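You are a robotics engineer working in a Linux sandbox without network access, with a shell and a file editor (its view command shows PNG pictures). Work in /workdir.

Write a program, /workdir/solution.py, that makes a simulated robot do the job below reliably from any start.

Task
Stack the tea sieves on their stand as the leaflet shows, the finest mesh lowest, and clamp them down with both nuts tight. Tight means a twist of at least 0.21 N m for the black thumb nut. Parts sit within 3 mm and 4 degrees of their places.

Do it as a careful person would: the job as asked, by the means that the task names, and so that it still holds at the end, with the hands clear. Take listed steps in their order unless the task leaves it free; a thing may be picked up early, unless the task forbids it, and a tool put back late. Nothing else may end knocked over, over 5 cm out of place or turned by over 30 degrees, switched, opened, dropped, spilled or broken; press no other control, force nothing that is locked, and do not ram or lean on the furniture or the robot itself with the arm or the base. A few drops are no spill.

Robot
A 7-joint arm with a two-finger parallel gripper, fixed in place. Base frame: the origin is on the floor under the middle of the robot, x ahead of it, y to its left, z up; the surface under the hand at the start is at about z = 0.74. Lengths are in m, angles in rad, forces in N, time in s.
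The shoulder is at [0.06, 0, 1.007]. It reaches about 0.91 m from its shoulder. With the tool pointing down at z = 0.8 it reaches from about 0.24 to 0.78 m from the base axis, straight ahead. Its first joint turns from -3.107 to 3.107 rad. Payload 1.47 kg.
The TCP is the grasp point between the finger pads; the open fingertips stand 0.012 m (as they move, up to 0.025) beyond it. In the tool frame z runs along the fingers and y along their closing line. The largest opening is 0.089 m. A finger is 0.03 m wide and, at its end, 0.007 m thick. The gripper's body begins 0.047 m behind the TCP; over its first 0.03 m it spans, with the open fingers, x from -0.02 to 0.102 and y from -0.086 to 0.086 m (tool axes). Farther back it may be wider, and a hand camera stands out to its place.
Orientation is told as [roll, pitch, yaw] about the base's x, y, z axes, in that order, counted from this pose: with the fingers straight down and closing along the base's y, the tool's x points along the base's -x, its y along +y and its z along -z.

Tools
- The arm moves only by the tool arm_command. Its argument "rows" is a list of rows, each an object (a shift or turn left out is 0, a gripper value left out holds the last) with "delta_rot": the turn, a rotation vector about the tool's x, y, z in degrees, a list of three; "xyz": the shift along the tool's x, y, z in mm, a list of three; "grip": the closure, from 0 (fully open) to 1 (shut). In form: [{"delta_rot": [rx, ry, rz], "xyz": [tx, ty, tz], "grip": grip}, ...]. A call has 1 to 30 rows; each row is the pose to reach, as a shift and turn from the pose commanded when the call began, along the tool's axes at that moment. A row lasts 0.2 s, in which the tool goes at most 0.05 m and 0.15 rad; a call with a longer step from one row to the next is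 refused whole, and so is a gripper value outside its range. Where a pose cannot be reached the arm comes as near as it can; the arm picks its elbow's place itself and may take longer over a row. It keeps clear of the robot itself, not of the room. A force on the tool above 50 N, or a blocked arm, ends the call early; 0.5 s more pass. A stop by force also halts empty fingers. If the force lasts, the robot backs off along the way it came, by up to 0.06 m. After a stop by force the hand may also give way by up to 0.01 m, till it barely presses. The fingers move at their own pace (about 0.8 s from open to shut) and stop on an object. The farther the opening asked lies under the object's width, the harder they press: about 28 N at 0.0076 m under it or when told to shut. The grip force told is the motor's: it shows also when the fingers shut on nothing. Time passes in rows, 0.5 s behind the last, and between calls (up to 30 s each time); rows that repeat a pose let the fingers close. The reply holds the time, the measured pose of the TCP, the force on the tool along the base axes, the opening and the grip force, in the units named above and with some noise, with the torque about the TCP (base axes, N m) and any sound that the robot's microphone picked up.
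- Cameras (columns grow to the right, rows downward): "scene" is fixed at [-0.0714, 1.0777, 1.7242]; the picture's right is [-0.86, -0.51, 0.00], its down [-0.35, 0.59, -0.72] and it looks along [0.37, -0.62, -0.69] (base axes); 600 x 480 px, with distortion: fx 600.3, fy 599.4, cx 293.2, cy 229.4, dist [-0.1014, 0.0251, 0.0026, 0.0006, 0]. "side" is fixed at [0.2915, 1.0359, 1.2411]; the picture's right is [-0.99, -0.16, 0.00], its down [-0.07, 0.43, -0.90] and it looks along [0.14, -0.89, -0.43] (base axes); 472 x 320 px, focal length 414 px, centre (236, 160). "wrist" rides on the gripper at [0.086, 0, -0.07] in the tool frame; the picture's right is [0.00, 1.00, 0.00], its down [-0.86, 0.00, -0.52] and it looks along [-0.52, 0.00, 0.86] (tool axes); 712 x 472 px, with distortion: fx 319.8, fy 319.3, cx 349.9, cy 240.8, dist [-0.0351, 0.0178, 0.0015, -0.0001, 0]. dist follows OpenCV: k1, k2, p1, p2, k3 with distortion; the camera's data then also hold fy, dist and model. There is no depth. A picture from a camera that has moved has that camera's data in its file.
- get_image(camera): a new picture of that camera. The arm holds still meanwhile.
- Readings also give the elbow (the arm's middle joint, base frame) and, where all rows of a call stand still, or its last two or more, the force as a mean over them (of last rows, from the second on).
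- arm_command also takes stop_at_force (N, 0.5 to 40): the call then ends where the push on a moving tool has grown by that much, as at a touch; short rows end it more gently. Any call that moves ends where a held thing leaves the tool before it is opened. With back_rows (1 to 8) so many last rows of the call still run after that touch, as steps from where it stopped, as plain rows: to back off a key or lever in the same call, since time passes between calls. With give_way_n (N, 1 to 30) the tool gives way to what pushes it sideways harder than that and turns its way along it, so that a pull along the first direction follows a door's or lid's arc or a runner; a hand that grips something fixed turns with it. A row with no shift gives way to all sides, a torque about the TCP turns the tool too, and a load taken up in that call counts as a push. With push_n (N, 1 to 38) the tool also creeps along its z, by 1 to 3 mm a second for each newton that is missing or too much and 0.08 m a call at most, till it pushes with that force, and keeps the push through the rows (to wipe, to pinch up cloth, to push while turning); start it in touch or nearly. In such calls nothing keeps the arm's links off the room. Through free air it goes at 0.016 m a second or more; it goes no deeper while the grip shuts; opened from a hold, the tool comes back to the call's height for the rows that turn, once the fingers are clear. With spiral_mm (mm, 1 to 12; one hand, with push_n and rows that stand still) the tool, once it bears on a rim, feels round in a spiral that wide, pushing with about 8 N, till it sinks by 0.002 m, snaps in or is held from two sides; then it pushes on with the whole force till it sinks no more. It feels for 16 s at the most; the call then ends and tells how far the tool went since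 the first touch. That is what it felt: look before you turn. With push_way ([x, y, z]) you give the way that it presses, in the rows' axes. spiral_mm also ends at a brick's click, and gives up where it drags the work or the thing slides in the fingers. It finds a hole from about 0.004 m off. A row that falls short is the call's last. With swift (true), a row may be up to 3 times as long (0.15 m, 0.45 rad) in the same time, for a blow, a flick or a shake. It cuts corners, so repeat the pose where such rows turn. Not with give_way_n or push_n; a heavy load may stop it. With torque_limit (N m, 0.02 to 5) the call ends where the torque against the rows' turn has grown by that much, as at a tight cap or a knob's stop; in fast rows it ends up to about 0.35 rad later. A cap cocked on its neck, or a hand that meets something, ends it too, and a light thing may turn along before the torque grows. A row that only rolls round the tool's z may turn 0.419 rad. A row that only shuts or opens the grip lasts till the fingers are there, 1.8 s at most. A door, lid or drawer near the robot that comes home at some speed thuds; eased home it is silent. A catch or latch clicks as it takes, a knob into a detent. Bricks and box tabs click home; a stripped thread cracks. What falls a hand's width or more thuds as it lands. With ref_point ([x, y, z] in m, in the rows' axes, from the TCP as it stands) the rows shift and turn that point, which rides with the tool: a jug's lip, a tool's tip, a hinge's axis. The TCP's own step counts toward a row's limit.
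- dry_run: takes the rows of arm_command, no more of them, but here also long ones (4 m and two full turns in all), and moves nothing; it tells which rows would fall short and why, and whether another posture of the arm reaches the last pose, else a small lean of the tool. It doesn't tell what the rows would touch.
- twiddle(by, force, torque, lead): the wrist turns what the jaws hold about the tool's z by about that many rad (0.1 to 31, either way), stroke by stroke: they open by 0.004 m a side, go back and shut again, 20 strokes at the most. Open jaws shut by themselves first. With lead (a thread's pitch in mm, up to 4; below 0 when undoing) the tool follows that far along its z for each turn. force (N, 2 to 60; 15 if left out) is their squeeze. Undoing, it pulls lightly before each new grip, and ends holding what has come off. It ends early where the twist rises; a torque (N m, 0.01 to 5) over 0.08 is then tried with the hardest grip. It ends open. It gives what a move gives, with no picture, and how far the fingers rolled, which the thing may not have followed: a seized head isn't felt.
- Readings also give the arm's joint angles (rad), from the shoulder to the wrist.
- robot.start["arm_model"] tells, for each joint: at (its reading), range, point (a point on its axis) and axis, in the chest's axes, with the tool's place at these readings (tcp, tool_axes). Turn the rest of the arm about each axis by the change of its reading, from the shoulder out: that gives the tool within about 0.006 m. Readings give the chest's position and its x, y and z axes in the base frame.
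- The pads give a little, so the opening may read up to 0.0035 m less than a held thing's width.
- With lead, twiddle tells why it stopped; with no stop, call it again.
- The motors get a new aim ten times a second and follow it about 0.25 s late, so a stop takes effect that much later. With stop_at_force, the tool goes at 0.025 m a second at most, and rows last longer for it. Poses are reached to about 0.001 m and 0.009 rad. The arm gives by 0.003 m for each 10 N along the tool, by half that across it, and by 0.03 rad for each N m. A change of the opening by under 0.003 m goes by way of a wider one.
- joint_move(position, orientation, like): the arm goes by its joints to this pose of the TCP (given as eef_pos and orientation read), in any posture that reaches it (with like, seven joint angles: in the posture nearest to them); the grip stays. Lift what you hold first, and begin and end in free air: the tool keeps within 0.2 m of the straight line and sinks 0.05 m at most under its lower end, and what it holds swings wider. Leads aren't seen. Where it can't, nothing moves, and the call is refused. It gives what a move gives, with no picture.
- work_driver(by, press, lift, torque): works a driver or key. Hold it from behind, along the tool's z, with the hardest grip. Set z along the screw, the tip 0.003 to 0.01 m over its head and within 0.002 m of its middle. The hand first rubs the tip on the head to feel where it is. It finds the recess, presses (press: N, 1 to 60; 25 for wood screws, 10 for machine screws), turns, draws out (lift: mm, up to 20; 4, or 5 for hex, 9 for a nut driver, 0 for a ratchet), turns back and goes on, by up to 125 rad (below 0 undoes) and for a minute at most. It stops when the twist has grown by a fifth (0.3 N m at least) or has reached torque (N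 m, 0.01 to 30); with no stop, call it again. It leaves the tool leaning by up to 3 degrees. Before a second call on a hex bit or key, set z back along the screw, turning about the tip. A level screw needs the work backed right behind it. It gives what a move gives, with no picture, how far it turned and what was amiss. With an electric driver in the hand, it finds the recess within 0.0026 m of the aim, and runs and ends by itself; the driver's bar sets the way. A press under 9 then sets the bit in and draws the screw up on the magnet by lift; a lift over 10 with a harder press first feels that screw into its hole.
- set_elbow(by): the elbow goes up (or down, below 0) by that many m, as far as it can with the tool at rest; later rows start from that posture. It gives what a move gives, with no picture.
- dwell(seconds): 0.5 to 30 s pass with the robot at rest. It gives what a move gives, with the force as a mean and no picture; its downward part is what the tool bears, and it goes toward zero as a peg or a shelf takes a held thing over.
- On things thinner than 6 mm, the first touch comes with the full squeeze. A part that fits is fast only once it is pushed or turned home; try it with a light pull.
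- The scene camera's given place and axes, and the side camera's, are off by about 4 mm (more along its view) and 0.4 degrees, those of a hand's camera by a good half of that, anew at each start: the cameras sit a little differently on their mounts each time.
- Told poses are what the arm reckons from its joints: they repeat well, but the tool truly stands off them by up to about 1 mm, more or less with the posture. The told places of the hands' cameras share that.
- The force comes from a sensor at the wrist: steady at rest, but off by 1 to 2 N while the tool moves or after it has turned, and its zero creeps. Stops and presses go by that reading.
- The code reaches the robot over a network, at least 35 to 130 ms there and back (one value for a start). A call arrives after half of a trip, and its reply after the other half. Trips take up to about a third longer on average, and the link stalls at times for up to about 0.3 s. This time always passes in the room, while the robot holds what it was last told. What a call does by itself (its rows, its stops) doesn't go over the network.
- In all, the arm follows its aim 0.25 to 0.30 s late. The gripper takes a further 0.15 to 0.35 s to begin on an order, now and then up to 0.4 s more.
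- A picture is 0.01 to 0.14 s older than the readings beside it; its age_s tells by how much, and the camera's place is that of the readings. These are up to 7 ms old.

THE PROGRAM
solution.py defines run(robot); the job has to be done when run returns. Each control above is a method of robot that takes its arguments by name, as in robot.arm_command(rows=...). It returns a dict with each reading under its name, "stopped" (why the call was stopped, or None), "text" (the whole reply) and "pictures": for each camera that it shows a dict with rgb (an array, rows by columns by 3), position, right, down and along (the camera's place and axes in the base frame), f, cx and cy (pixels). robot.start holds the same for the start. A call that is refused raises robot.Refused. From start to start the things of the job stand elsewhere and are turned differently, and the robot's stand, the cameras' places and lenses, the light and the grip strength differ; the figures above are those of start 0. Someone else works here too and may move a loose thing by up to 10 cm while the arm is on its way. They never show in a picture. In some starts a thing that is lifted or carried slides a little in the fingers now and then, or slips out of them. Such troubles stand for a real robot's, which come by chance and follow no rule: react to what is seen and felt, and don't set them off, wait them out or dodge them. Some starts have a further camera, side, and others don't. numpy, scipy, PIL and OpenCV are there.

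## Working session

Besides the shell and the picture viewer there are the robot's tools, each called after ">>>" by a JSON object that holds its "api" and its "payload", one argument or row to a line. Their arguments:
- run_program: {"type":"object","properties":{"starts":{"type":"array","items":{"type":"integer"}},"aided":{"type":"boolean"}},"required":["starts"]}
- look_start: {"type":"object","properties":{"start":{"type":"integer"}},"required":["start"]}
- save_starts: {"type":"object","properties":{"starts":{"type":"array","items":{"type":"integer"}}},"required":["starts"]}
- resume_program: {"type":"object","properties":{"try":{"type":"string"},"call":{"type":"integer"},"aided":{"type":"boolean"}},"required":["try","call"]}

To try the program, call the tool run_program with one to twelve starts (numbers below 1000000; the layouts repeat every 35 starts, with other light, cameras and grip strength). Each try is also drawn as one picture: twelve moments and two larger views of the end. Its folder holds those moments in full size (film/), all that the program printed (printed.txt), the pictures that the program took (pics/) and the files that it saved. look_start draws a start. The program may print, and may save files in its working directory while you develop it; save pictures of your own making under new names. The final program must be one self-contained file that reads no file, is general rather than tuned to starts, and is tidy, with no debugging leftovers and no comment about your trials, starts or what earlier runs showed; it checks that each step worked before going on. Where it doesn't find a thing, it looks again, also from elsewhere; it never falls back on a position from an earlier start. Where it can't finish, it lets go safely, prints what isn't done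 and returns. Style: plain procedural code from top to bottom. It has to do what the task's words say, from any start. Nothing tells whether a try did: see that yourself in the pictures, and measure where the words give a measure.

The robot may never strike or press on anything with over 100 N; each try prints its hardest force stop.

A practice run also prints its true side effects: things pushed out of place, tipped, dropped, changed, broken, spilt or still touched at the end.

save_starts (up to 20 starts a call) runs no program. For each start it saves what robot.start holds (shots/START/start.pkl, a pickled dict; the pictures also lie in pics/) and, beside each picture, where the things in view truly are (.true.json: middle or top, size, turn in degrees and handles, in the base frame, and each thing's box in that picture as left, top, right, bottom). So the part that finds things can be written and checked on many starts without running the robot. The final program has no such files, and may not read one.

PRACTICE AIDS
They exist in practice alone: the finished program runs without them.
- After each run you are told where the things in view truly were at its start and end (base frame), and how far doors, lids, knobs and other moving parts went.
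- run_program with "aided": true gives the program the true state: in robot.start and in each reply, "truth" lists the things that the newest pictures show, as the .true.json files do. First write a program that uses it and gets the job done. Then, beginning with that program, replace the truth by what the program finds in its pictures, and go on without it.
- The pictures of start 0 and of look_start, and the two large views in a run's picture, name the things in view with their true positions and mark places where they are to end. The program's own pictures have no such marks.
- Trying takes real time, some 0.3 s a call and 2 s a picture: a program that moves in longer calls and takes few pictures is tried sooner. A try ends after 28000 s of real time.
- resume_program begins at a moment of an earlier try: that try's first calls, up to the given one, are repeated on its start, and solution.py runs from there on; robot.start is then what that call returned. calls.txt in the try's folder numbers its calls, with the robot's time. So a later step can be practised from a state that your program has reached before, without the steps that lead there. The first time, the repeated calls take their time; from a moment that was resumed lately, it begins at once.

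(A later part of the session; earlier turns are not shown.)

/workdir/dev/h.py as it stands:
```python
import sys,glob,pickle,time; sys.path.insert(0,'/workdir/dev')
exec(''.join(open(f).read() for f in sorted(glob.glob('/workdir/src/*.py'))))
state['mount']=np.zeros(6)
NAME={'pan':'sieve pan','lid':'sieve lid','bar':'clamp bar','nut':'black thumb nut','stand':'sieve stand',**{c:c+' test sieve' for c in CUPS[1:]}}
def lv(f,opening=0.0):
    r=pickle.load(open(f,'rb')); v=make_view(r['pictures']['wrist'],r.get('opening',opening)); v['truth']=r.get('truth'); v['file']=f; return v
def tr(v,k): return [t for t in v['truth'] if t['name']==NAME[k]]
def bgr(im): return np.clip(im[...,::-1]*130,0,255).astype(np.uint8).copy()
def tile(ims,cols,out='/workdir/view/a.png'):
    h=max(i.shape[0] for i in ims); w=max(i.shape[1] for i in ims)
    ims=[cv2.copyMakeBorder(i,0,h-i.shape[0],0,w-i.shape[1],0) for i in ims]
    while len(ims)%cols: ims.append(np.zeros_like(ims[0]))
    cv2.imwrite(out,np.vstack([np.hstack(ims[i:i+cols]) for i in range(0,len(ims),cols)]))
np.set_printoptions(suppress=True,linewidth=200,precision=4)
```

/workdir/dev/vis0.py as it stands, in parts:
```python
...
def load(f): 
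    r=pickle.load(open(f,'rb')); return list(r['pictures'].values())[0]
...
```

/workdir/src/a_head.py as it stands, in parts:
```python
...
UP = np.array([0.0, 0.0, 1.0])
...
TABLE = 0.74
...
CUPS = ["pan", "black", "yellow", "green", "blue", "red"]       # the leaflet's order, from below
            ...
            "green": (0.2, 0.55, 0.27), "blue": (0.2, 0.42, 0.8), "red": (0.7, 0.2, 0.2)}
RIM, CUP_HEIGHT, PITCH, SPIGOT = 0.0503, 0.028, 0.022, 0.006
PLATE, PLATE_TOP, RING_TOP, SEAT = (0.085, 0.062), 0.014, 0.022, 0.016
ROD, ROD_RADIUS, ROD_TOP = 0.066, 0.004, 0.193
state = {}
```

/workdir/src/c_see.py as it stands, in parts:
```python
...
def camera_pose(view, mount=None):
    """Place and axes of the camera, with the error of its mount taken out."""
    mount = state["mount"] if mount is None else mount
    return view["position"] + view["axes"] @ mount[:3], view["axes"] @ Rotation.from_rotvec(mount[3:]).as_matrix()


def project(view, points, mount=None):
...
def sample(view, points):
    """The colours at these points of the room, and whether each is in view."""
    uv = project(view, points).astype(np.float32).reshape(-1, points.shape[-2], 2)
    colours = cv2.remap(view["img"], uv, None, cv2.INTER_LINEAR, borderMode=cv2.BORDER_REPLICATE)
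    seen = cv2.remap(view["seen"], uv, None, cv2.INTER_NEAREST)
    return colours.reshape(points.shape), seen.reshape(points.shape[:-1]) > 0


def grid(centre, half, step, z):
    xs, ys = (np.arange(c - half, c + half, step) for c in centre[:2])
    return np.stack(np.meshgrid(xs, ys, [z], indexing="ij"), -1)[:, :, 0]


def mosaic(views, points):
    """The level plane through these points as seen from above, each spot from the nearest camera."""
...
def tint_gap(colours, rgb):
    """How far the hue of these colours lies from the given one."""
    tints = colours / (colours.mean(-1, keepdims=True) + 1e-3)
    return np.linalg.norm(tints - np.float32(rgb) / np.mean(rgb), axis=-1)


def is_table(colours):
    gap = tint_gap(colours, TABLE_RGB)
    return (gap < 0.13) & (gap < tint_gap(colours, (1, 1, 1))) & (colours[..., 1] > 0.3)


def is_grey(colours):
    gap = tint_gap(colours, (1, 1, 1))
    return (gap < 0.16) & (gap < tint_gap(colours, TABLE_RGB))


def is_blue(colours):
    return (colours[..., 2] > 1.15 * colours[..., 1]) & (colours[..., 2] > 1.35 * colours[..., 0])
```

View /workdir/view/a.png

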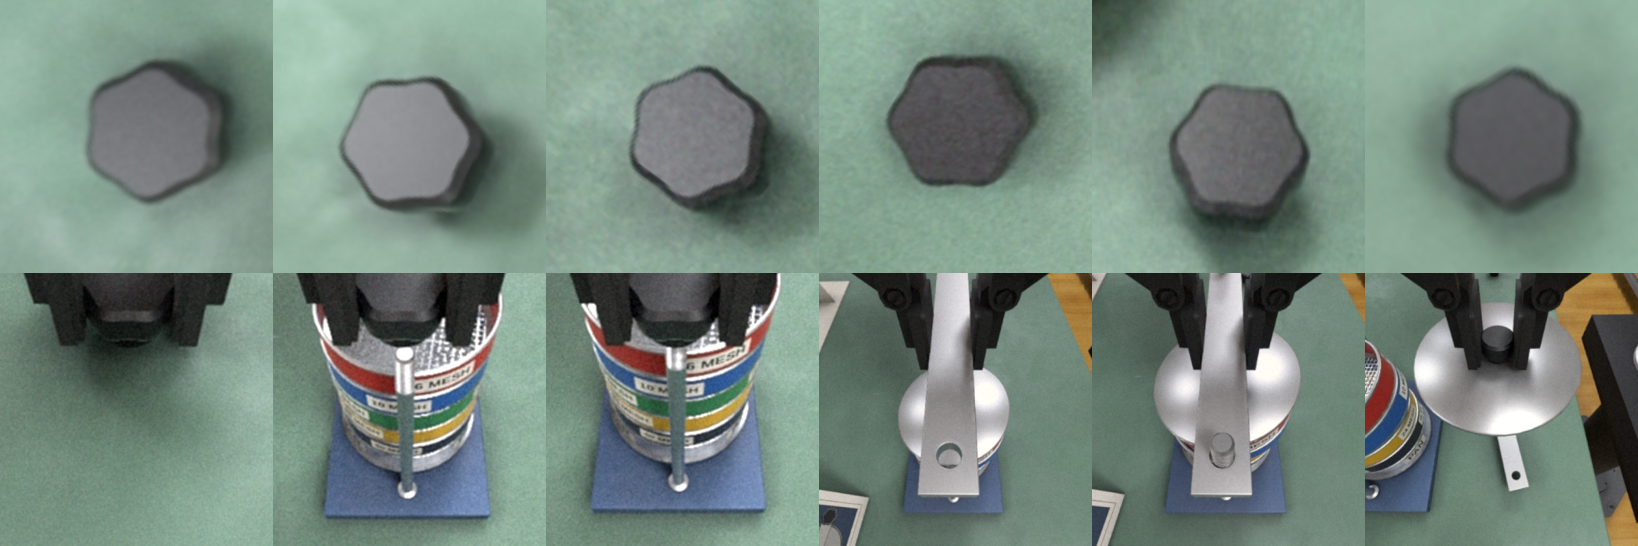

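```bash
cd /workdir; cat > src/d_fit.py <<'E'

# ---------------------------------------------------------------- outlines fitted to pictures

BRIGHT, BLUISH = np.float32([0.5, 0.2, 0.3]), np.float32([-0.6, -1.0, 1.6])


def circle(radius, z, count=72, at=(0.0, 0.0), lobes=0.0):
    """Points of a level outline, counter-clockwise, and the way that it runs at each."""
    angles = (np.arange(count) + 0.5) * 2 * np.pi / count
    radii = radius + lobes * np.cos(6 * angles)
    points = np.column_stack([at[0] + radii * np.cos(angles), at[1] + radii * np.sin(angles), np.full(count, z)])
    return points, unit(np.roll(points, -1, 0) - np.roll(points, 1, 0))


def rectangle(half, z, spacing=0.005):
    corners = np.array([(half[0], -half[1], z), (half[0], half[1], z), (-half[0], half[1], z), (-half[0], -half[1], z)])
    points, ways = [], []
    for a, b in zip(corners, np.roll(corners, -1, 0)):
        count = max(10, int(np.linalg.norm(b - a) / spacing))
        points.append(a + (b - a) * np.linspace(0.12, 0.88, count)[:, None])
        ways.append(np.tile(unit(b - a), (count, 1)))
    return np.vstack(points), np.vstack(ways)


def silhouette(outline, foot, eye):
    """A prism's outline as the eye sees it: its top edge at the back, its foot at the front."""
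    points, ways = outline
    points[((eye - points) * np.cross(ways, UP)).sum(1) > 0, 2] = foot
    return points, ways


def outlines(kind, eye):
    """What shows of a thing, in its own axes: (colour weights, 1 brighter within / -1 darker / 0 a line, outline)."""
    if kind in CUPS:
        return [(BRIGHT, 0, circle(RIM, -0.001))]
    if kind == "lid":
        return [(BRIGHT, 1, circle(0.0513, -LID_RIM))]
    if kind == "nut":
        return [(BRIGHT, -1, silhouette(circle(0.0143, -0.001, 48, lobes=0.0011), -0.008, eye))]
    if kind == "bar":
        return [(BRIGHT, 1, rectangle((0.08, 0.011), 0.0))] + [
            (BRIGHT, -1, circle(0.0048, 0.0, 12, (x, 0.0))) for x in (-ROD, ROD)]
    found = [(BLUISH, 1, silhouette(rectangle(PLATE, PLATE_TOP), 0.0, eye))]
    if kind == "empty stand":
        found += [(BRIGHT, 1, circle(0.054, RING_TOP)), (BRIGHT, -1, circle(0.049, RING_TOP))]
    for x in (-ROD, ROD):
        for side in (-1, 1):
            across = side * ROD_RADIUS * unit(np.cross(eye - (x, 0, 0), UP))
            points = (x, 0, ROD_TOP) + across - UP * np.linspace(0.003, 0.014, 10)[:, None]
            found.append((BRIGHT, 1, (points, np.tile(-side * UP, (10, 1)))))
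    return found


def shifted(place, axes, change):
    return place + axes @ change[:3], axes @ Rotation.from_rotvec(change[3:6]).as_matrix()


def scan(view, kind, place, axes, mount, spread, reach):
    """How plainly an outline shows at each step across it, and how many steps each unknown moves it."""
    eye = (camera_pose(view, mount)[0] - place) @ axes
    steps = np.arange(-reach - 15, reach + 16)
    answers, slopes = [], []
    for weights, sign, (points, ways) in outlines(kind, eye):
        uv = project(view, place + points @ axes.T, mount)
        along = unit(project(view, place + (points + 1e-4 * ways) @ axes.T, mount) - uv)
        across = along[:, ::-1] * (-1, 1)
        size = np.maximum(0.3, 0.0002 * view["f"] / np.linalg.norm(points - eye, axis=1))[:, None]
        line = uv[:, None] + (across * size)[:, None] * steps[:, None]
        profile = sum(cv2.remap(view["img"], (line + (k * along * size)[:, None]).astype(np.float32), None,
                                cv2.INTER_LINEAR, borderMode=cv2.BORDER_REPLICATE) @ weights for k in (-4, 0, 4)) / 3
        if sign:
            answer = -sign * 7.5 * ndimage.gaussian_filter1d(profile, 3, order=1)
        else:
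            answer = -50 * ndimage.gaussian_filter1d(profile, 5, order=2)
        slope = np.zeros((len(points), 12))
        for k in np.flatnonzero(spread):
            change = np.eye(12)[k] * spread[k] * 0.01
            moved, turned = shifted(place, axes, change)
            moves = project(view, moved + points @ turned.T, mount + change[6:]) - uv
            slope[:, k] = (moves * across / size).sum(1) / 0.01
        seen = cv2.remap(view["seen"], uv[None].astype(np.float32), None, cv2.INTER_NEAREST)[0] > 0
        answers.append(answer[seen, 15:-15])
        slopes.append(slope[seen])
    return np.vstack(answers), np.vstack(slopes)


def fit(views, kind, place, axes, spread, mount_spread=(0,) * 6):
    """Move a thing's outline till it lies on the pictures. spread tells how far it may be off, in its own axes.

    Gives the thing with the share of its outline that was found.
    """
    spread = np.array([*spread, *mount_spread], float)
    total, mount = np.zeros(12), state["mount"]
    for reach in (70, 25, 12, 10):
        now = shifted(place, axes, total * spread)
        scans = [scan(view, kind, *now, mount + (total * spread)[6:], spread, reach) for view in views]
        answer, slope = (np.vstack(part) for part in zip(*scans))
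        rows = np.arange(len(answer))
        if len(rows) < 20:
            return dict(kind=kind, place=place, axes=axes, share=0.0, mount=mount)
        if reach > 20:
            plain = ndimage.gaussian_filter1d(np.tanh(np.maximum(answer, 0) / 0.3), reach / 20)
            plain[:, [0, -1]] = 0
            tries = np.random.default_rng(0).normal(size=(3000, 12)) * (spread > 0) * reach / 70
            tries *= np.linspace(0, 1, len(tries))[:, None] ** 0.3
            at = np.clip(np.rint(tries @ slope.T).astype(int) + reach, 0, 2 * reach)
            total += tries[plain[rows, at].mean(1).argmax()]
            continue
        top = answer[:, 1:-1].argmax(1) + 1
        before, peak, after = (answer[rows, top + k] for k in (-1, 0, 1))
        good = (peak > 0.08) & (peak >= before) & (peak >= after)
        offset = top - reach + np.clip(0.5 * (before - after) / np.minimum(before - 2 * peak + after, -1e-9), -1, 1)
        step = np.zeros(12)
        for width in (6, 4, 3, 2, 2, 2):
            weight = good / (1 + ((offset - slope @ step) / width) ** 2)
            step = np.linalg.solve(slope.T @ (slope * weight[:, None]) + 10 * np.eye(12),
                                   slope.T @ (offset * weight) - 10 * total)
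        total += step
    place, axes = shifted(place, axes, total * spread)
    share = np.mean(good & (np.abs(offset - slope @ step) < 3.5))
    return dict(kind=kind, place=place, axes=axes, share=share, mount=mount + (total * spread)[6:])

E
cat >> src/a_head.py <<'E'
LID_RIM = 0.016
HEIGHT = {"lid": 0.024, "bar": 0.028, "nut": 0.021, **dict.fromkeys(CUPS, CUP_HEIGHT)}


def unit(vectors):
    return vectors / (np.linalg.norm(vectors, axis=-1, keepdims=True) + 1e-12)


def wrap(angle):
    return (angle + np.pi) % (2 * np.pi) - np.pi


def level(yaw):
    return Rotation.from_euler("z", yaw).as_matrix()


def yaw_of(axes):
    return math.atan2(axes[1, 0], axes[0, 0])


def tilt_of(axes):
    return math.acos(min(1.0, abs(axes[2, 2])))

E
cat >> dev/h.py <<'E'
def draw(v,t,im=None,col=(0,0,255)):
    im=bgr(v['img']) if im is None else im
    eye=(camera_pose(v)[0]-t['place'])@t['axes']
    for w,s,(p,_) in outlines(t['kind'],eye):
        for u in project(v,t['place']+p@t['axes'].T): cv2.circle(im,(int(u[0]*16),int(u[1]*16)),8,col,-1,cv2.LINE_AA,4)
    return im
STARTS=[1,7,8,9,12,16,18,19,22,28,30,31]
E
cat > dev/t5.py <<'E'
from h import *
import os
M={}
for d in STARTS:
    state.pop('tint',None); state['mount']=np.zeros(6)
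    S=[lv(f'runs/014_start{d}/s{k}.pkl') for k in (2,)]
    V=[lv(f'runs/014_start{d}/c{k}.pkl',0.0) for k in range(4) if os.path.exists(f'runs/014_start{d}/c{k}.pkl')]
    t=tr(S[0],'stand')[0]; c=np.array([*t['centre'][:2],TABLE]); t0=time.time()
    f=fit(V+S,'empty stand',c,level(np.radians(t['yaw'])),(.003,.003,0,0,0,.03),(.003,)*3+(.004,)*3)
    state['mount']=M[d]=f['mount']
    print(d,len(V),'share %.2f'%f['share'],np.round((f['place']-c)[:2]*1e3,1),round(np.degrees(wrap(yaw_of(f['axes'])-np.radians(t['yaw']))),1),np.round(f['mount']*1e3,1),round(time.time()-t0,1), 'single:',*[np.round((fit([v],'stand',f['place'],f['axes'],(.003,.003,0,0,0,.03))['place']-f['place'])[:2]*1e3,1) for v in V])
    out=[]
    for k,n in enumerate(['pan','black','green','blue','lid','bar','nut']):
        fn=f'runs/014_start{d}/h{k}.pkl'
        if not os.path.exists(fn): continue
        v=lv(fn,0.035); t=min(tr(v,n),key=lambda t:np.linalg.norm(np.array(t['centre'])-v['position'])); c=np.array([*t['centre'][:2],TABLE+HEIGHT[n]])
        g=fit([v],n,c,level(np.radians(t['yaw'])),(.003,.003,0,0,0,.1*(n in('bar','nut'))))
        h=fit([v],n,c,level(np.radians(t['yaw'])),(.003,.003,.004,.08,.08,.1*(n in('bar','nut'))))
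        out.append('%s %.2f %s%s z%.1f t%.1f'%(n,g['share'],np.round((g['place']-c)[:2]*1e3,1),' y%.1f'%np.degrees(wrap(yaw_of(g['axes'])-np.radians(t['yaw']))) if n in('bar','nut') else '',(h['place'][2]-c[2])*1e3,np.degrees(tilt_of(h['axes']))))
    print('    ',' | '.join(out))
pickle.dump(M,open('dev/mounts.pkl','wb'))
E
python dev/t5.py
```

```text
1 4 share 0.91 [-0.6  0.4] -0.3 [-0.7  2.7  3.3  0.7  3.  -1.8] 0.4 single: [ 0.3 -0.3] [0.  0.1] [-0.  -0.1] [-0.2  0.2]
     pan 0.55 [-0.6  0.2] z1.5 t0.7 | black 0.64 [-0.8  1.2] z2.1 t0.2 | green 0.58 [-0.4  0.9] z2.2 t0.4 | blue 0.65 [0.8 0.2] z2.1 t0.2 | lid 1.00 [0.1 0.1] z1.1 t0.1 | bar 1.00 [-0.  -0.2] y0.1 z1.5 t1.1 | nut 0.23 [-1.2  1. ] y-3.0 z2.6 t1.0
7 4 share 0.92 [-0.8  0.5] 0.2 [0.9 2.4 0.8 0.8 3.9 3. ] 0.4 single: [ 0.1 -0. ] [0.1 0.1] [-0.2  0. ] [ 0.1 -0.1]
     pan 0.47 [ 0.7 -1.7] z1.7 t0.8 | black 0.58 [0.3 0.6] z2.4 t0.1 | green 0.55 [0.1 0.3] z2.2 t0.4 | blue 0.76 [-0.2 -0.4] z2.2 t0.8 | lid 1.00 [ 0.5 -0.4] z0.7 t0.3 | bar 1.00 [-0.3 -0.4] y-0.4 z-1.0 t0.9 | nut 0.23 [0.3 0.7] y-2.2 z2.1 t2.1
8 4 share 0.90 [ 0.1 -0.7] -0.0 [ 1.6  1.2 -0.6 -2.   5.1 -2.4] 0.4 single: [0.3 0.1] [-0.1 -0.1] [0.1 0. ] [-0.1  0. ]
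     
9 4 share 0.90 [-0.4 -0.7] 0.3 [-0.9 -0.4 -1.9 -5.  -0.9 -6.2] 0.4 single: [-0.1  0.2] [ 0.1 -0.4] [0.1 0. ] [0.  0.1]
     
12 4 share 0.91 [-0.1  0.4] -0.3 [-0.3 -0.1 -0.8 -0.4 -1.8 -1.8] 0.3 single: [ 0.1 -0.1] [ 0.1 -0.2] [0.1 0.1] [-0.1  0. ]
     pan 0.89 [-0.4  0. ] z-2.3 t2.9 | black 0.65 [1.3 0. ] z2.2 t0.3 | green 0.56 [0.7 0.8] z2.2 t0.4 | blue 0.79 [ 0.3 -0.4] z2.7 t0.4 | lid 1.00 [0.2 0.1] z0.8 t0.2 | bar 1.00 [ 0.3 -0. ] y0.2 z-1.7 t0.9 | nut 0.31 [ 2.3 -0.7] y3.9 z2.9 t0.7
16 4 share 0.90 [-1.   0.5] 0.4 [ 1.   0.1 -1.9  4.2  3.6 -0.1] 0.3 single: [ 0. -0.] [ 0.  -0.1] [-0.2 -0. ] [ 0.1 -0. ]
     pan 0.74 [-0.4 -0.4] z1.4 t0.6 | black 0.99 [-0.2 -0.2] z2.7 t0.5 | green 0.60 [0.1 0.8] z2.2 t0.4 | blue 0.67 [ 0.3 -0.2] z1.8 t0.6 | lid 1.00 [-0.  -0.5] z0.2 t0.5 | bar 1.00 [-1.   0.4] y-0.2 z-0.4 t0.3 | nut 0.27 [-1.4 -1.4] y-0.6 z2.8 t0.7
18 4 share 0.91 [0.6 0.3] 0.2 [ 1.3  2.8 -0.6  5.   3.6  3.2] 0.3 single: [0.2 0. ] [-0.2  0. ] [ 0.1 -0. ] [ 0.1 -0.1]
     pan 0.74 [-0.3 -1.3] z3.0 t2.2 | black 0.61 [1.4 0.9] z2.4 t0.2 | green 0.59 [0.8 1.6] z2.3 t0.2 | blue 0.75 [-1.1 -1. ] z2.5 t0.8 | lid 1.00 [0.1 1.3] z0.6 t0.2 | bar 1.00 [0.5 0.1] y0.2 z0.2 t0.3 | nut 0.25 [0.4 1.8] y-1.7 z2.3 t1.4
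19 4 share 0.92 [-0.2  0.1] 0.3 [-0.5  1.7 -1.2 -3.6  1.2  1.5] 0.4 single: [ 0.2 -0. ] [-0.1  0.1] [ 0.1 -0.1] [-0.   0.2]
     pan 0.59 [1.2 1.1] z1.9 t0.8 | black 0.71 [0.4 0.9] z2.1 t0.1
22 4 share 0.91 [ 0.2 -1.1] 0.1 [ 0.3 -0.9  0.4 -2.2  1.6 -3.7] 0.3 single: [0. 0.] [-0.1  0. ] [ 0.  -0.2] [-0.   0.2]
     pan 0.65 [1.1 0.9] z1.9 t0.6 | black 0.69 [0.5 0.3] z1.7 t0.2
28 4 share 0.91 [ 0.1 -0.9] -0.1 [-1.1  0.9 -2.5 -1.6  6.2  1.2] 0.3 single: [ 0.  -0.1] [-0.  0.] [-0.  -0.2] [0.1 0.1]
     
30 4 share 0.93 [0.9 0.7] 0.1 [ 1.2 -0.  -2.6 -4.   2.6 -7.4] 0.4 single: [ 0. -0.] [-0.  -0.2] [0.1 0.2] [ 0.  -0.1]
     pan 0.60 [ 0.3 -1.1] z1.6 t0.7 | black 0.56 [0.9 0.3] z2.2 t0.3 | green 0.55 [0.4 0.4] z2.5 t0.5 | blue 0.67 [ 1.1 -1. ] z2.0 t0.7 | lid 1.00 [0.2 0.2] z0.7 t0.4 | bar 1.00 [-0.1  1. ] y0.1 z-0.9 t0.7 | nut 0.29 [ 0.7 -0.5] y-0.8 z0.7 t0.3
31 4 share 0.88 [ 1.9 -0.1] -0.0 [-1.2  2.9  6.2 -2.6  3.2 -1.2] 0.3 single: [ 0.  -0.1] [0.1 0.1] [-0.1  0.1] [-0.   0.1]
     pan 0.61 [2.1 0.3] z1.6 t0.7 | black 0.66 [1.6 1.6] z2.3 t0.3 | green 0.57 [1.4 1.8] z2.2 t0.3 | blue 0.79 [ 1.9 -1.1] z2.4 t0.5 | lid 1.00 [1.7 1.6] z0.7 t0.6 | bar 1.00 [ 2.2 -0.4] y-0.5 z-0.2 t0.4 | nut 0.27 [0.6 2.1] y-1.3 z3.8 t2.1
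```

```bash
cd /workdir; sed -i 's/RIM, CUP_HEIGHT, PITCH, SPIGOT = 0.0503/RIM, CUP_HEIGHT, PITCH, SPIGOT = 0.051/' src/a_head.py; cat > dev/t6.py <<'E'
from h import *
import h,os
M=pickle.load(open('dev/mounts.pkl','rb'))
D=[]
for d in [1,7,12,16,18,30,31]:
    state.pop('tint',None); lv(f'runs/014_start{d}/s2.pkl'); v=lv(f'runs/014_start{d}/h6.pkl',0.035)
    t=min(tr(v,'nut'),key=lambda t:np.linalg.norm(np.array(t['centre'])-v['position'])); D.append((d,v,t))
orig=h.outlines
for r in (.0148,.0151,.0154,.0157):
  for lob in (.0008,.0011):
    for top,foot in ((-.001,-.005),(-.001,-.008),(-.001,-.011)):
        h.outlines=lambda k,eye:[(BRIGHT,-1,silhouette(circle(r,top,48,lobes=lob),foot,eye))]
        o=[]
        for d,v,t in D:
            state['mount']=M[d]; c=np.array([*t['centre'][:2],TABLE+.021])
            g=fit([v],'nut',c,level(np.radians(t['yaw'])),(.003,.003,0,0,0,.1)); e=(g['place']-c)[:2]*1e3
            o.append((g['share'],e@unit((v['position']-c)[:2]),abs(np.degrees(wrap(yaw_of(g['axes'])-np.radians(t['yaw']))))))
        print(r,lob,top,foot,np.round(np.mean(o,0),2))
E
python dev/t6.py
```

```text
0.0148 0.0008 -0.001 -0.005 [0.33 0.52 2.73]
0.0148 0.0008 -0.001 -0.008 [0.39 0.44 2.57]
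0.0148 0.0008 -0.001 -0.011 [ 0.41 -0.09  3.2 ]
0.0148 0.0011 -0.001 -0.005 [0.31 0.51 3.45]
0.0148 0.0011 -0.001 -0.008 [0.33 0.68 2.65]
0.0148 0.0011 -0.001 -0.011 [0.38 0.18 4.84]
0.0151 0.0008 -0.001 -0.005 [0.37 0.85 4.28]
0.0151 0.0008 -0.001 -0.008 [0.37 0.53 3.65]
0.0151 0.0008 -0.001 -0.011 [ 0.41 -0.1   4.77]
0.0151 0.0011 -0.001 -0.005 [0.32 0.9  5.02]
0.0151 0.0011 -0.001 -0.008 [0.37 1.03 5.44]
0.0151 0.0011 -0.001 -0.011 [0.36 0.19 5.41]
0.0154 0.0008 -0.001 -0.005 [0.41 0.94 3.03]
0.0154 0.0008 -0.001 -0.008 [0.38 0.54 3.19]
0.0154 0.0008 -0.001 -0.011 [ 0.4  -0.25  3.45]
0.0154 0.0011 -0.001 -0.005 [0.33 1.66 3.85]
0.0154 0.0011 -0.001 -0.008 [0.37 1.06 5.29]
0.0154 0.0011 -0.001 -0.011 [ 0.37 -0.17  6.39]
0.0157 0.0008 -0.001 -0.005 [0.4  0.86 0.77]
0.0157 0.0008 -0.001 -0.008 [0.4  0.18 2.75]
0.0157 0.0008 -0.001 -0.011 [ 0.46 -0.45  2.42]
0.0157 0.0011 -0.001 -0.005 [0.36 1.8  3.2 ]
0.0157 0.0011 -0.001 -0.008 [0.36 0.6  3.56]
0.0157 0.0011 -0.001 -0.011 [ 0.39 -0.4   3.56]
```

```bash
cd /workdir; sed -i "s/level(np.radians(t\['yaw'\]))/level(np.radians(t['yaw']+30))/; s/-np.radians(t\['yaw'\]))))))/-np.radians(t['yaw']+30))))))/; s/for r in (.0148,.0151,.0154,.0157)/for r in (.0143,.0146,.0149)/" dev/t6.py; python dev/t6.py
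```

```text
0.0143 0.0008 -0.001 -0.005 [ 0.57 -0.69  0.22]
0.0143 0.0008 -0.001 -0.008 [ 0.68 -0.53  0.35]
0.0143 0.0008 -0.001 -0.011 [ 0.89 -0.68  0.39]
0.0143 0.0011 -0.001 -0.005 [ 0.55 -0.64  0.23]
0.0143 0.0011 -0.001 -0.008 [ 0.66 -0.38  0.53]
0.0143 0.0011 -0.001 -0.011 [ 0.87 -0.66  0.4 ]
0.0146 0.0008 -0.001 -0.005 [ 0.73 -0.36  0.29]
0.0146 0.0008 -0.001 -0.008 [ 0.9  -0.3   0.29]
0.0146 0.0008 -0.001 -0.011 [ 0.96 -0.62  0.28]
0.0146 0.0011 -0.001 -0.005 [ 0.72 -0.21  0.32]
0.0146 0.0011 -0.001 -0.008 [ 0.88 -0.24  0.34]
0.0146 0.0011 -0.001 -0.011 [ 0.94 -0.66  0.28]
0.0149 0.0008 -0.001 -0.005 [0.83 0.   0.3 ]
0.0149 0.0008 -0.001 -0.008 [ 0.95 -0.17  0.29]
0.0149 0.0008 -0.001 -0.011 [ 0.9  -0.55  0.35]
0.0149 0.0011 -0.001 -0.005 [0.83 0.08 0.3 ]
0.0149 0.0011 -0.001 -0.008 [ 0.95 -0.16  0.31]
0.0149 0.0011 -0.001 -0.011 [ 0.9  -0.62  0.38]
```

```bash
cd /workdir; sed -i 's/circle(0.0143, -0.001, 48, lobes=0.0011)/circle(0.0149, -0.001, 48, lobes=0.0009)/; s/circle(0.0513, -LID_RIM)/circle(0.0515, -LID_RIM)/' src/d_fit.py; cat > src/e_find.py <<'E'

# ---------------------------------------------------------------- finding things

def band(inner, outer, step, half=(0.0, 0.0), yaw=0.0):
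    """A stencil of the spots that lie between two distances from a point, or from a turned rectangle."""
    count = int((np.hypot(*half) + outer) / step) + 1
    spots = np.stack(np.meshgrid(*[np.arange(-count, count + 1) * step] * 2, indexing="ij"), -1)
    beyond = np.abs(spots @ level(yaw)[:2, :2]) - half
    distance = np.linalg.norm(np.maximum(beyond, 0), axis=-1) + np.minimum(beyond.max(-1), 0)
    stencil = ((distance >= inner) & (distance <= outer)).astype(np.float32)
    return stencil / stencil.sum()


def mean_over(image, stencil):
    return cv2.filter2D(image.astype(np.float32), -1, stencil, borderType=cv2.BORDER_CONSTANT)


def peaks(score, least, apart):
    found = np.argwhere((score > least) & (score == ndimage.maximum_filter(score, apart)))
    return sorted(map(tuple, found), key=lambda at: -score[at])


def oblongs(inside, outside, half, step, least):
    """Where a rectangle of one colour lies on another: the best spots with their turns."""
    yaws = np.arange(0, np.pi, np.pi / 30)
    scores = np.array([mean_over(inside, band(-1, -0.001, step, half, yaw))
                       + mean_over(outside, band(0.003, 0.012, step, half, yaw)) for yaw in yaws])
    return [(at, yaws[scores[:, at[0], at[1]].argmax()]) for at in peaks(scores.max(0), least, 41)]


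def nearest_view(views, place, radius):
    """The picture that shows a thing best."""
    around = place + circle(radius, 0.0, 24)[0]
    return max(views, key=lambda view: sample(view, around)[1].mean() - np.linalg.norm(view["position"] - place))


def wall_colour(view, thing):
    """The colour of a cup's wall, where the camera sees most of it."""
    points = circle(RIM - 0.001, -0.012)[0]
    facing = np.abs((unit((view["position"] - thing["place"]) @ thing["axes"] - points) * points)[:, :2].sum(1))
    colours, seen = sample(view, thing["place"] + points @ thing["axes"].T)
    return np.median(colours[np.argsort(-facing * seen)[:24]], axis=0)


def cup_name(view, thing):
    colour = wall_colour(view, thing)
    if tint_gap(colour, (1, 1, 1)) < 0.2:
        return "pan" if colour.mean() > 0.5 else "black"
    return min(CUPS[1:], key=lambda name: tint_gap(colour, WALL_RGB[name]))


def refine(view, thing, off=0.005):
    """Fit a thing that lies flat on the table, or else one that leans on something."""
    kind = thing["kind"]
    turn = {"bar": 0.08, "nut": 0.4}.get(kind, 0)
    place = np.array([*thing["place"][:2], TABLE + HEIGHT[kind]])
    flat = fit([view], kind, place, level(yaw_of(thing["axes"])), (off, off, 0, 0, 0, turn))
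    if flat["share"] > 0.75 or kind == "nut":
        return flat
    leaning = fit([view], kind, thing["place"], thing["axes"], (off, off, 0.006, 0.12, 0.12, turn))
    return leaning if leaning["share"] > flat["share"] + 0.15 else flat


def find_parts(views, centre, half, step=0.002):
    """All loose parts that these pictures show around a spot."""
    points = grid(centre, half, step, TABLE + 0.025)
    image, seen = mosaic(views, points)
    soft = cv2.GaussianBlur(image, (0, 0), 0.7)
    table, grey, light = is_table(soft) & seen, is_grey(soft) & seen, soft @ BRIGHT
    solid = seen & ~table
    guesses = []

    line = np.clip((light - cv2.GaussianBlur(light, (0, 0), 2.5)) * 5, 0, 1) * seen
    around = mean_over(table, band(0.056, 0.066, step))
    round_things = mean_over(solid, band(0.044, 0.051, step)) + around + mean_over(line, band(0.049, 0.0525, step))
    knob = mean_over(light, band(0, 0.007, step)) / (mean_over(light, band(0.016, 0.026, step)) + 0.01)
    for at in peaks(round_things * (around > 0.3), 1.4, 31):
        middle = knob[max(at[0] - 7, 0):at[0] + 8, max(at[1] - 7, 0):at[1] + 8]
        guesses.append(("lid" if middle.min() < 0.55 else "pan", at, 0.0))
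    nuts = mean_over(grey & (light < 0.85), band(0, 0.013, step)) + mean_over(table, band(0.021, 0.03, step))
    guesses += [("nut", at, 0.0) for at in peaks(nuts, 1.45, 13)]
    guesses += [("bar", at, yaw) for at, yaw in oblongs(grey & (light > 0.85), table, (0.08, 0.011), step, 1.3)]

    found = []
    for kind, at, yaw in guesses:
        view = nearest_view(views, points[at], 0.02 if kind == "nut" else 0.06)
        thing = refine(view, dict(kind=kind, place=points[at], axes=level(yaw)))
        if thing["share"] > 0.5:
            found.append(dict(thing, kind=cup_name(view, thing) if kind == "pan" else kind))
    return sorted(found, key=lambda thing: -thing["share"])


def find_stand(views, centre, half, step=0.004):
    """The stand's blue plate, roughly."""
    points = grid(centre, half, step, TABLE + PLATE_TOP)
    image, seen = mosaic(views, points)
    blue = is_blue(image) & seen
    spots = oblongs(2.0 * blue + 0.7 * (seen & ~blue & ~is_table(image)), is_table(image), PLATE, step, 1.8)
    if not spots:
        return None
    at, yaw = spots[0]
    return dict(place=points[at] - UP * PLATE_TOP, axes=level(yaw))

E
cat > dev/t7.py <<'E'
from h import *
import h,os
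M=pickle.load(open('dev/mounts.pkl','rb'))
WC={}
def report(found,T,only=None):
    out=[]; used=set()
    for k in CUPS+['lid','bar','nut']:
        for t in [t for t in T if t['name']==NAME[k]]:
            c=[(np.linalg.norm(f['place'][:2]-t['centre'][:2]),i) for i,f in enumerate(found)]
            d,i=min(c) if c else (1,0)
            if d<0.02:
                used.add(i); f=found[i]
                if f['kind']!=k: out.append(f'WRONG {k}->{f["kind"]}')
                elif d>0.004 or f['share']<0.65 or tilt_of(f['axes'])>0: out.append('%s d%.1f s%.2f t%.0f'%(k,d*1e3,f['share'],np.degrees(tilt_of(f['axes']))))
            elif only in (None,k): out.append('MISS '+k)
    out+=['FALSE %s %s %.2f'%(f['kind'],np.round(f['place'][:2],2),f['share']) for i,f in enumerate(found) if i not in used]
    return out
ow=h.wall_colour
def wc(v,t):
    c=ow(v,t); k=min(CUPS,key=lambda k:min([np.linalg.norm(np.array(a['centre'][:2])-t['place'][:2]) for a in T if a['name']==NAME[k]]+[9])); WC.setdefault(k,[]).append(c); return c
h.wall_colour=wc
for d in STARTS:
    state.pop('tint',None); state['mount']=M[d]
    V=[lv(f'runs/014_start{d}/s{k}.pkl') for k in range(5)]
    T=[]
    for v in V: T+=[t for t in v['truth'] if not any(t['name']==o['name'] and t['centre']==o['centre'] for o in T)]
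    t0=time.time(); s=find_stand(V,(0.2,0),0.8); t1=time.time(); t=tr(V[2],'stand')[0]
    F=find_parts(V,s['place'],0.55)
    print(d,'stand',np.round((s['place']-t['centre'])[:2]*1e3),round(np.degrees(wrap(2*(yaw_of(s['axes'])-np.radians(t['yaw'])))/2)),'%.1f %.1f'%(t1-t0,time.time()-t1),report(F,T))
    for k,n in enumerate(['pan','black','green','blue','lid','bar','nut']):
        fn=f'runs/014_start{d}/h{k}.pkl'
        if not os.path.exists(fn): continue
        v=lv(fn,0.035); t=min(tr(v,n),key=lambda t:np.linalg.norm(np.array(t['centre'])-v['position']))
        T=v['truth']; r=report(find_parts([v],t['centre'],0.14),T,n)
        if r: print('   h',n,r)
for k,c in WC.items():
    c=np.array(c); print(k,len(c),np.median(c,0).round(2),'mean',c.mean(1).min().round(2),c.mean(1).max().round(2),'gap max',tint_gap(c,np.median(c,0)).max().round(2),'grey gap',tint_gap(c,(1,1,1)).min().round(2),tint_gap(c,(1,1,1)).max().round(2))
E
python dev/t7.py
```

```text
1 stand [0. 1.] -3 0.8 2.7 ['pan d1.6 s0.97 t2', 'yellow d3.0 s0.90 t2', 'WRONG green->black', 'WRONG red->black', 'bar d0.6 s1.00 t0', 'nut d0.7 s1.00 t0']
   h lid ['MISS lid']
   h nut ['MISS nut']
7 stand [1. 1.] 2 0.8 3.5 ['pan d1.9 s0.88 t17', 'WRONG green->black', 'bar d1.0 s1.00 t0']
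   h lid ['MISS lid']
   h bar ['MISS bar']
   h nut ['nut d1.0 s0.90 t0', 'MISS nut']
8 stand [1. 0.] -2 0.8 2.9 ['WRONG yellow->pan', 'WRONG red->black', 'nut d1.0 s0.94 t0']
9 stand [ 1. -2.] 3 0.8 2.4 ['MISS lid']
12 stand [-2. -1.] 2 0.8 4.8 ['pan d3.6 s0.94 t2', 'FALSE bar [0.44 0.  ] 1.00']
   h pan ['pan d1.8 s0.89 t3']
   h lid ['MISS lid']
   h bar ['MISS bar']
   h nut ['nut d0.4 s0.73 t0']
16 stand [-2.  1.] 2 0.8 5.7 ['pan d2.6 s0.81 t10', 'WRONG green->black', 'WRONG blue->black', 'bar d1.4 s1.00 t0', 'FALSE nut [ 0.33 -0.16] 1.00', 'FALSE bar [0.59 0.12] 1.00']
   h lid ['MISS lid']
   h bar ['bar d1.1 s1.00 t0']
   h nut ['nut d0.6 s0.94 t0', 'MISS nut']
18 stand [0. 0.] -2 0.8 2.5 ['WRONG blue->black', 'nut d1.9 s0.96 t0', 'FALSE nut [ 0.04 -0.39] 0.96']
   h pan ['pan d1.3 s0.85 t2']
   h nut ['MISS nut']
19 stand [-2. -1.] 1 0.8 2.8 ['nut d0.5 s1.00 t0']
22 stand [ 3. -1.] 3 0.7 2.1 ['pan d2.7 s0.89 t1', 'WRONG yellow->black', 'nut d0.8 s1.00 t0']
28 stand [-1.  0.] 0 1.0 3.7 ['WRONG red->black', 'bar d1.2 s1.00 t0', 'nut d1.7 s1.00 t0']
30 stand [2. 1.] -2 0.8 2.5 ['bar d1.0 s1.00 t0']
   h lid ['MISS lid']
   h nut ['nut d0.9 s0.90 t0']
31 stand [2. 1.] -3 0.8 2.5 ['WRONG red->black', 'nut d2.2 s1.00 t0']
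   h bar ['FALSE bar [0.4  0.13] 1.00']
   h nut ['nut d1.8 s0.94 t0', 'MISS nut']
blue 19 [0.22 0.39 0.61] mean 0.32 0.51 gap max 0.44 grey gap 0.25 0.77
yellow 13 [0.95 0.79 0.31] mean 0.53 0.9 gap max 0.56 grey gap 0.13 0.89
pan 21 [0.91 0.92 0.94] mean 0.66 1.32 gap max 0.04 grey gap 0.0 0.05
black 21 [0.22 0.26 0.24] mean 0.19 0.41 gap max 0.07 grey gap 0.05 0.13
red 13 [0.67 0.3  0.26] mean 0.33 0.54 gap max 0.62 grey gap 0.17 1.07
green 19 [0.27 0.5  0.33] mean 0.31 0.42 gap max 0.11 grey gap 0.36 0.56
```

```bash
cd /workdir; cat > dev/t8.py <<'E'
from h import *
M=pickle.load(open('dev/mounts.pkl','rb'))
ims=[]
def crop(v,t,im,r=0.065,size=390):
    uv=project(v,t['place']+circle(r,0)[0]); c=(uv.min(0)+uv.max(0))/2; s=(uv.max(0)-uv.min(0)).max()
    k=size/s; A=np.array([[k,0,size/2-k*c[0]],[0,k,size/2-k*c[1]]]); o=cv2.warpAffine(im,A,(size,size),flags=cv2.INTER_CUBIC)
    eye=(camera_pose(v)[0]-t['place'])@t['axes']
    for w,sg,(p,_) in outlines(t['kind'],eye):
        for u in project(v,t['place']+p@t['axes'].T)@A[:,:2].T+A[:,2]: cv2.circle(o,(int(u[0]*16),int(u[1]*16)),12,(0,0,255),-1,cv2.LINE_AA,4)
    return o
if __name__=='__main__':
  for d in [7,12,18,31]:
    state.pop('tint',None); state['mount']=M[d]; lv(f'runs/014_start{d}/s2.pkl'); v=lv(f'runs/014_start{d}/h0.pkl',0.035)
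    t=tr(v,'pan')[0]; g=fit([v],'pan',np.array([*t['centre'][:2],.768]),level(0),(.003,.003,0,0,0,0)); print(g['share']); ims.append(crop(v,g,bgr(v['img'])))
  state.pop('tint',None); state['mount']=np.load('dev/e0.npy')
  for f,k in [('sievepan_1','pan'),('sievepan_2','pan'),('blacktes_2','black'),('sievepan_5','pan')]:
    v=lv(f'runs/010_start0/{f}.pkl',0.005); t=tr(v,k)[0]; c=np.array(t['centre'])+UP*.014
    g=fit([v],k,c,level(0),(.003,.003,.003,.04,.04,0)); print(f,g['share'],(g['place']-c)*1e3,np.degrees(tilt_of(g['axes'])),t['tilt']); ims.append(crop(v,g,bgr(v['img'])))
  tile(ims,4)
E
python dev/t8.py
```

```text
0.8148148148148148
0.7222222222222222
0.6296296296296297
0.9454545454545454
sievepan_1 1.0 [-0.3962 -2.9907  0.3943] 1.039916242770985 0
sievepan_2 1.0 [-0.0874 -2.3292  0.2817] 1.0809648815449473 0
blacktes_2 1.0 [-0.9349 -2.3206  0.8804] 0.8652159188088658 0
sievepan_5 0.7777777777777778 [ 0.1672 -2.395  -2.9253] 0.2731842539182226 0
```

View /workdir/view/a.png

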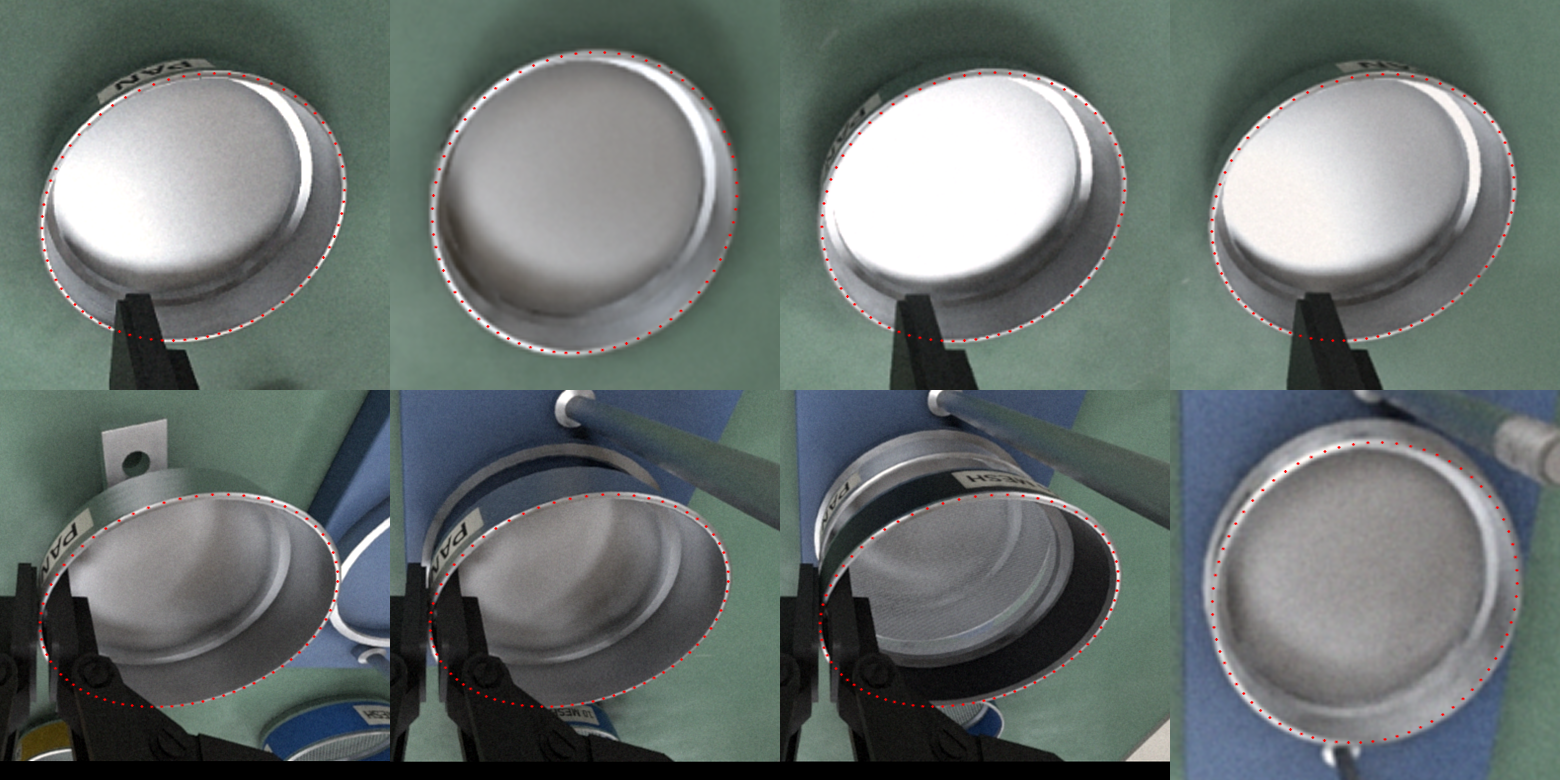

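```bash
cd /workdir; cat > dev/t9.py <<'E'
from h import *
import h
V=[lv(f'runs/005_start0/s{k}{j}.pkl',0.0) for k in range(4) for j in range(2)]
t=tr(V[0],'stand')[0]; c=np.array([*t['centre'][:2],TABLE])
f=fit(V,'empty stand',c,level(np.radians(t['yaw'])),(.003,.003,0,0,0,.03),(.003,)*3+(.004,)*3); print(f['share'],(f['place']-c)*1e3,f['mount']*1e3)
M=pickle.load(open('dev/mounts.pkl','rb')); M[0]=state['mount']=f['mount']; pickle.dump(M,open('dev/mounts.pkl','wb'))
orig=h.outlines
alts={'line':lambda k,e:[(BRIGHT,0,circle(RIM,-.001))],'edge':lambda k,e:[(BRIGHT,1,circle(.052,-.001))],'both':lambda k,e:[(BRIGHT,0,circle(RIM,-.001)),(BRIGHT,1,circle(.052,-.001))]}
for run,n,k in [(10,'sievepan','pan'),(10,'blacktes','black'),(10,'yellowte','yellow'),(11,'greentes','green'),(11,'redtests','red')]:
  for j in (2,4,5):
    v=lv(f'runs/0{run}_start0/{n}_{j}.pkl',0.005 if j<3 else .018); t=tr(v,k)[0]; c=np.array(t['centre'])+UP*.014; o=[]
    for a,fn in alts.items():
        h.outlines=fn; g=fit([v],k,c,level(0),(.003,.003,.003,.04,.04,0)); o.append('%s %.2f %s t%.1f'%(a,g['share'],np.round((g['place']-c)*1e3,1),np.degrees(tilt_of(g['axes']))))
    print(k,j,'dz%.2f'%(v['position'][2]-c[2]),t['tilt'],' | '.join(o))
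for d in [1,7,12,16,18,30,31]:
    state.pop('tint',None); state['mount']=M[d]; lv(f'runs/014_start{d}/s2.pkl'); v=lv(f'runs/014_start{d}/h0.pkl',0.035); t=tr(v,'pan')[0]; c=np.array(t['centre'])+UP*.014; o=[]
    for a,fn in alts.items():
        h.outlines=fn; g=fit([v],'pan',c,level(0),(.003,.003,.003,.04,.04,0)); o.append('%s %.2f %s t%.1f'%(a,g['share'],np.round((g['place']-c)*1e3,1),np.degrees(tilt_of(g['axes']))))
    print(d,' | '.join(o))
E
python dev/t9.py
```

```text
0.8540145985401459 [-0.2249 -0.3104  0.    ] [-1.0206  1.9339 -1.1867  1.3404 -3.6049  2.9098]
pan 2 dz0.08 0 line 1.00 [ 1.  -2.1  0.5] t0.9 | edge 0.95 [ 1.2 -2.5  0.1] t1.1 | both 0.95 [ 1.3 -2.3  0.3] t1.0
pan 4 dz0.12 0 line 1.00 [ 1.3 -2.8 -0.3] t0.9 | edge 0.98 [ 1.4 -3.1 -0.6] t1.1 | both 0.97 [ 1.4 -3.  -0.5] t1.0
pan 5 dz0.29 0 line 0.79 [ 0.5 -2.5 -2.8] t0.1 | edge 0.85 [ 0.3 -1.8 -0.2] t0.3 | both 0.78 [ 0.4 -2.3 -1.8] t0.7
black 2 dz0.08 0 line 1.00 [ 0.2 -2.1  1.1] t0.7 | edge 0.95 [ 0.4 -2.4  0.8] t0.9 | both 0.94 [ 0.3 -2.2  1. ] t0.7
black 4 dz0.12 0 line 1.00 [ 0.7 -2.6 -0.1] t0.8 | edge 1.00 [ 0.6 -2.8 -0.3] t1.0 | both 1.00 [ 0.7 -2.7 -0.2] t0.9
black 5 dz0.26 0 line 0.93 [ 0.  -2.  -0.6] t0.5 | edge 0.93 [-0.2 -1.9  0.4] t0.2 | both 0.94 [-0.1 -1.9 -0.1] t0.2
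yellow 2 dz0.08 0 line 1.00 [ 0.7 -3.1  0. ] t0.6 | edge 0.98 [ 0.8 -3.3 -0.1] t0.7 | both 0.97 [ 0.9 -3.2 -0.1] t0.6
yellow 4 dz0.12 0 line 1.00 [ 0.9 -1.8 -0. ] t0.7 | edge 1.00 [ 1.  -2.1 -0.4] t0.9 | both 1.00 [ 0.9 -1.9 -0.2] t0.8
yellow 5 dz0.24 0 line 0.97 [ 0.5 -1.1  0.1] t0.3 | edge 1.00 [ 0.4 -1.1  0.4] t0.4 | both 0.99 [ 0.5 -1.1  0.2] t0.3
green 2 dz0.07 0 line 1.00 [ 0.6 -2.2  0.7] t0.8 | edge 0.95 [ 0.7 -2.4  0.5] t1.1 | both 0.96 [ 0.8 -2.3  0.6] t1.0
green 4 dz0.11 0 line 1.00 [ 1.3 -2.4 -0.3] t0.9 | edge 0.98 [ 1.3 -2.6 -0.4] t1.0 | both 0.98 [ 1.4 -2.5 -0.4] t1.0
green 5 dz0.22 0 line 0.99 [ 0.7 -1.7 -0.1] t0.4 | edge 0.96 [ 0.6 -1.7  0.1] t0.5 | both 0.97 [ 0.7 -1.7 -0.1] t0.4
red 2 dz0.08 0 line 1.00 [ 0.4 -2.   0.8] t0.4 | edge 0.98 [ 0.6 -2.3  0.5] t0.7 | both 0.96 [ 0.5 -2.1  0.6] t0.5
red 4 dz0.12 0 line 1.00 [ 0.6 -2.3  0.1] t0.6 | edge 0.98 [ 0.7 -2.6 -0.2] t0.9 | both 0.99 [ 0.7 -2.4 -0.1] t0.7
red 5 dz0.18 0 line 0.97 [ 0.5 -2.3  0. ] t0.4 | edge 0.97 [ 0.5 -2.5 -0.2] t0.6 | both 0.97 [ 0.5 -2.4 -0.1] t0.5
1 line 0.82 [-0.3 -0.6 -0.4] t0.6 | edge 0.98 [-0.2 -0.9 -0.9] t1.0 | both 0.89 [-0.2 -0.8 -0.9] t0.9
7 line 0.84 [ 0.3 -1.1 -0.3] t0.8 | edge 0.98 [ 0.1 -1.6 -1. ] t0.9 | both 0.91 [ 0.1 -1.5 -0.9] t0.9
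12 line 0.88 [-0.  -1.4 -5.2] t1.8 | edge 0.90 [-0.  -0.7 -3.1] t2.0 | both 0.90 [-0.1 -1.3 -4.9] t2.6
16 line 0.96 [-0.9 -1.2 -0.6] t0.5 | edge 1.00 [-1.  -1.6 -1.1] t0.7 | both 0.98 [-1.  -1.4 -0.9] t0.7
18 line 0.85 [-0.4 -1.2  0.9] t2.2 | edge 0.89 [ 0.2 -0.7 -0.7] t0.9 | both 0.82 [-0.2 -1.2  1. ] t2.3
30 line 0.91 [-0.5 -1.  -0.5] t0.7 | edge 1.00 [-0.8 -1.  -0.9] t0.8 | both 0.95 [-0.7 -1.  -0.8] t0.7
31 line 0.95 [ 2.3 -0.5 -0.4] t0.7 | edge 1.00 [ 2.4 -0.9 -0.9] t0.8 | both 0.97 [ 2.4 -0.8 -0.7] t0.8
```

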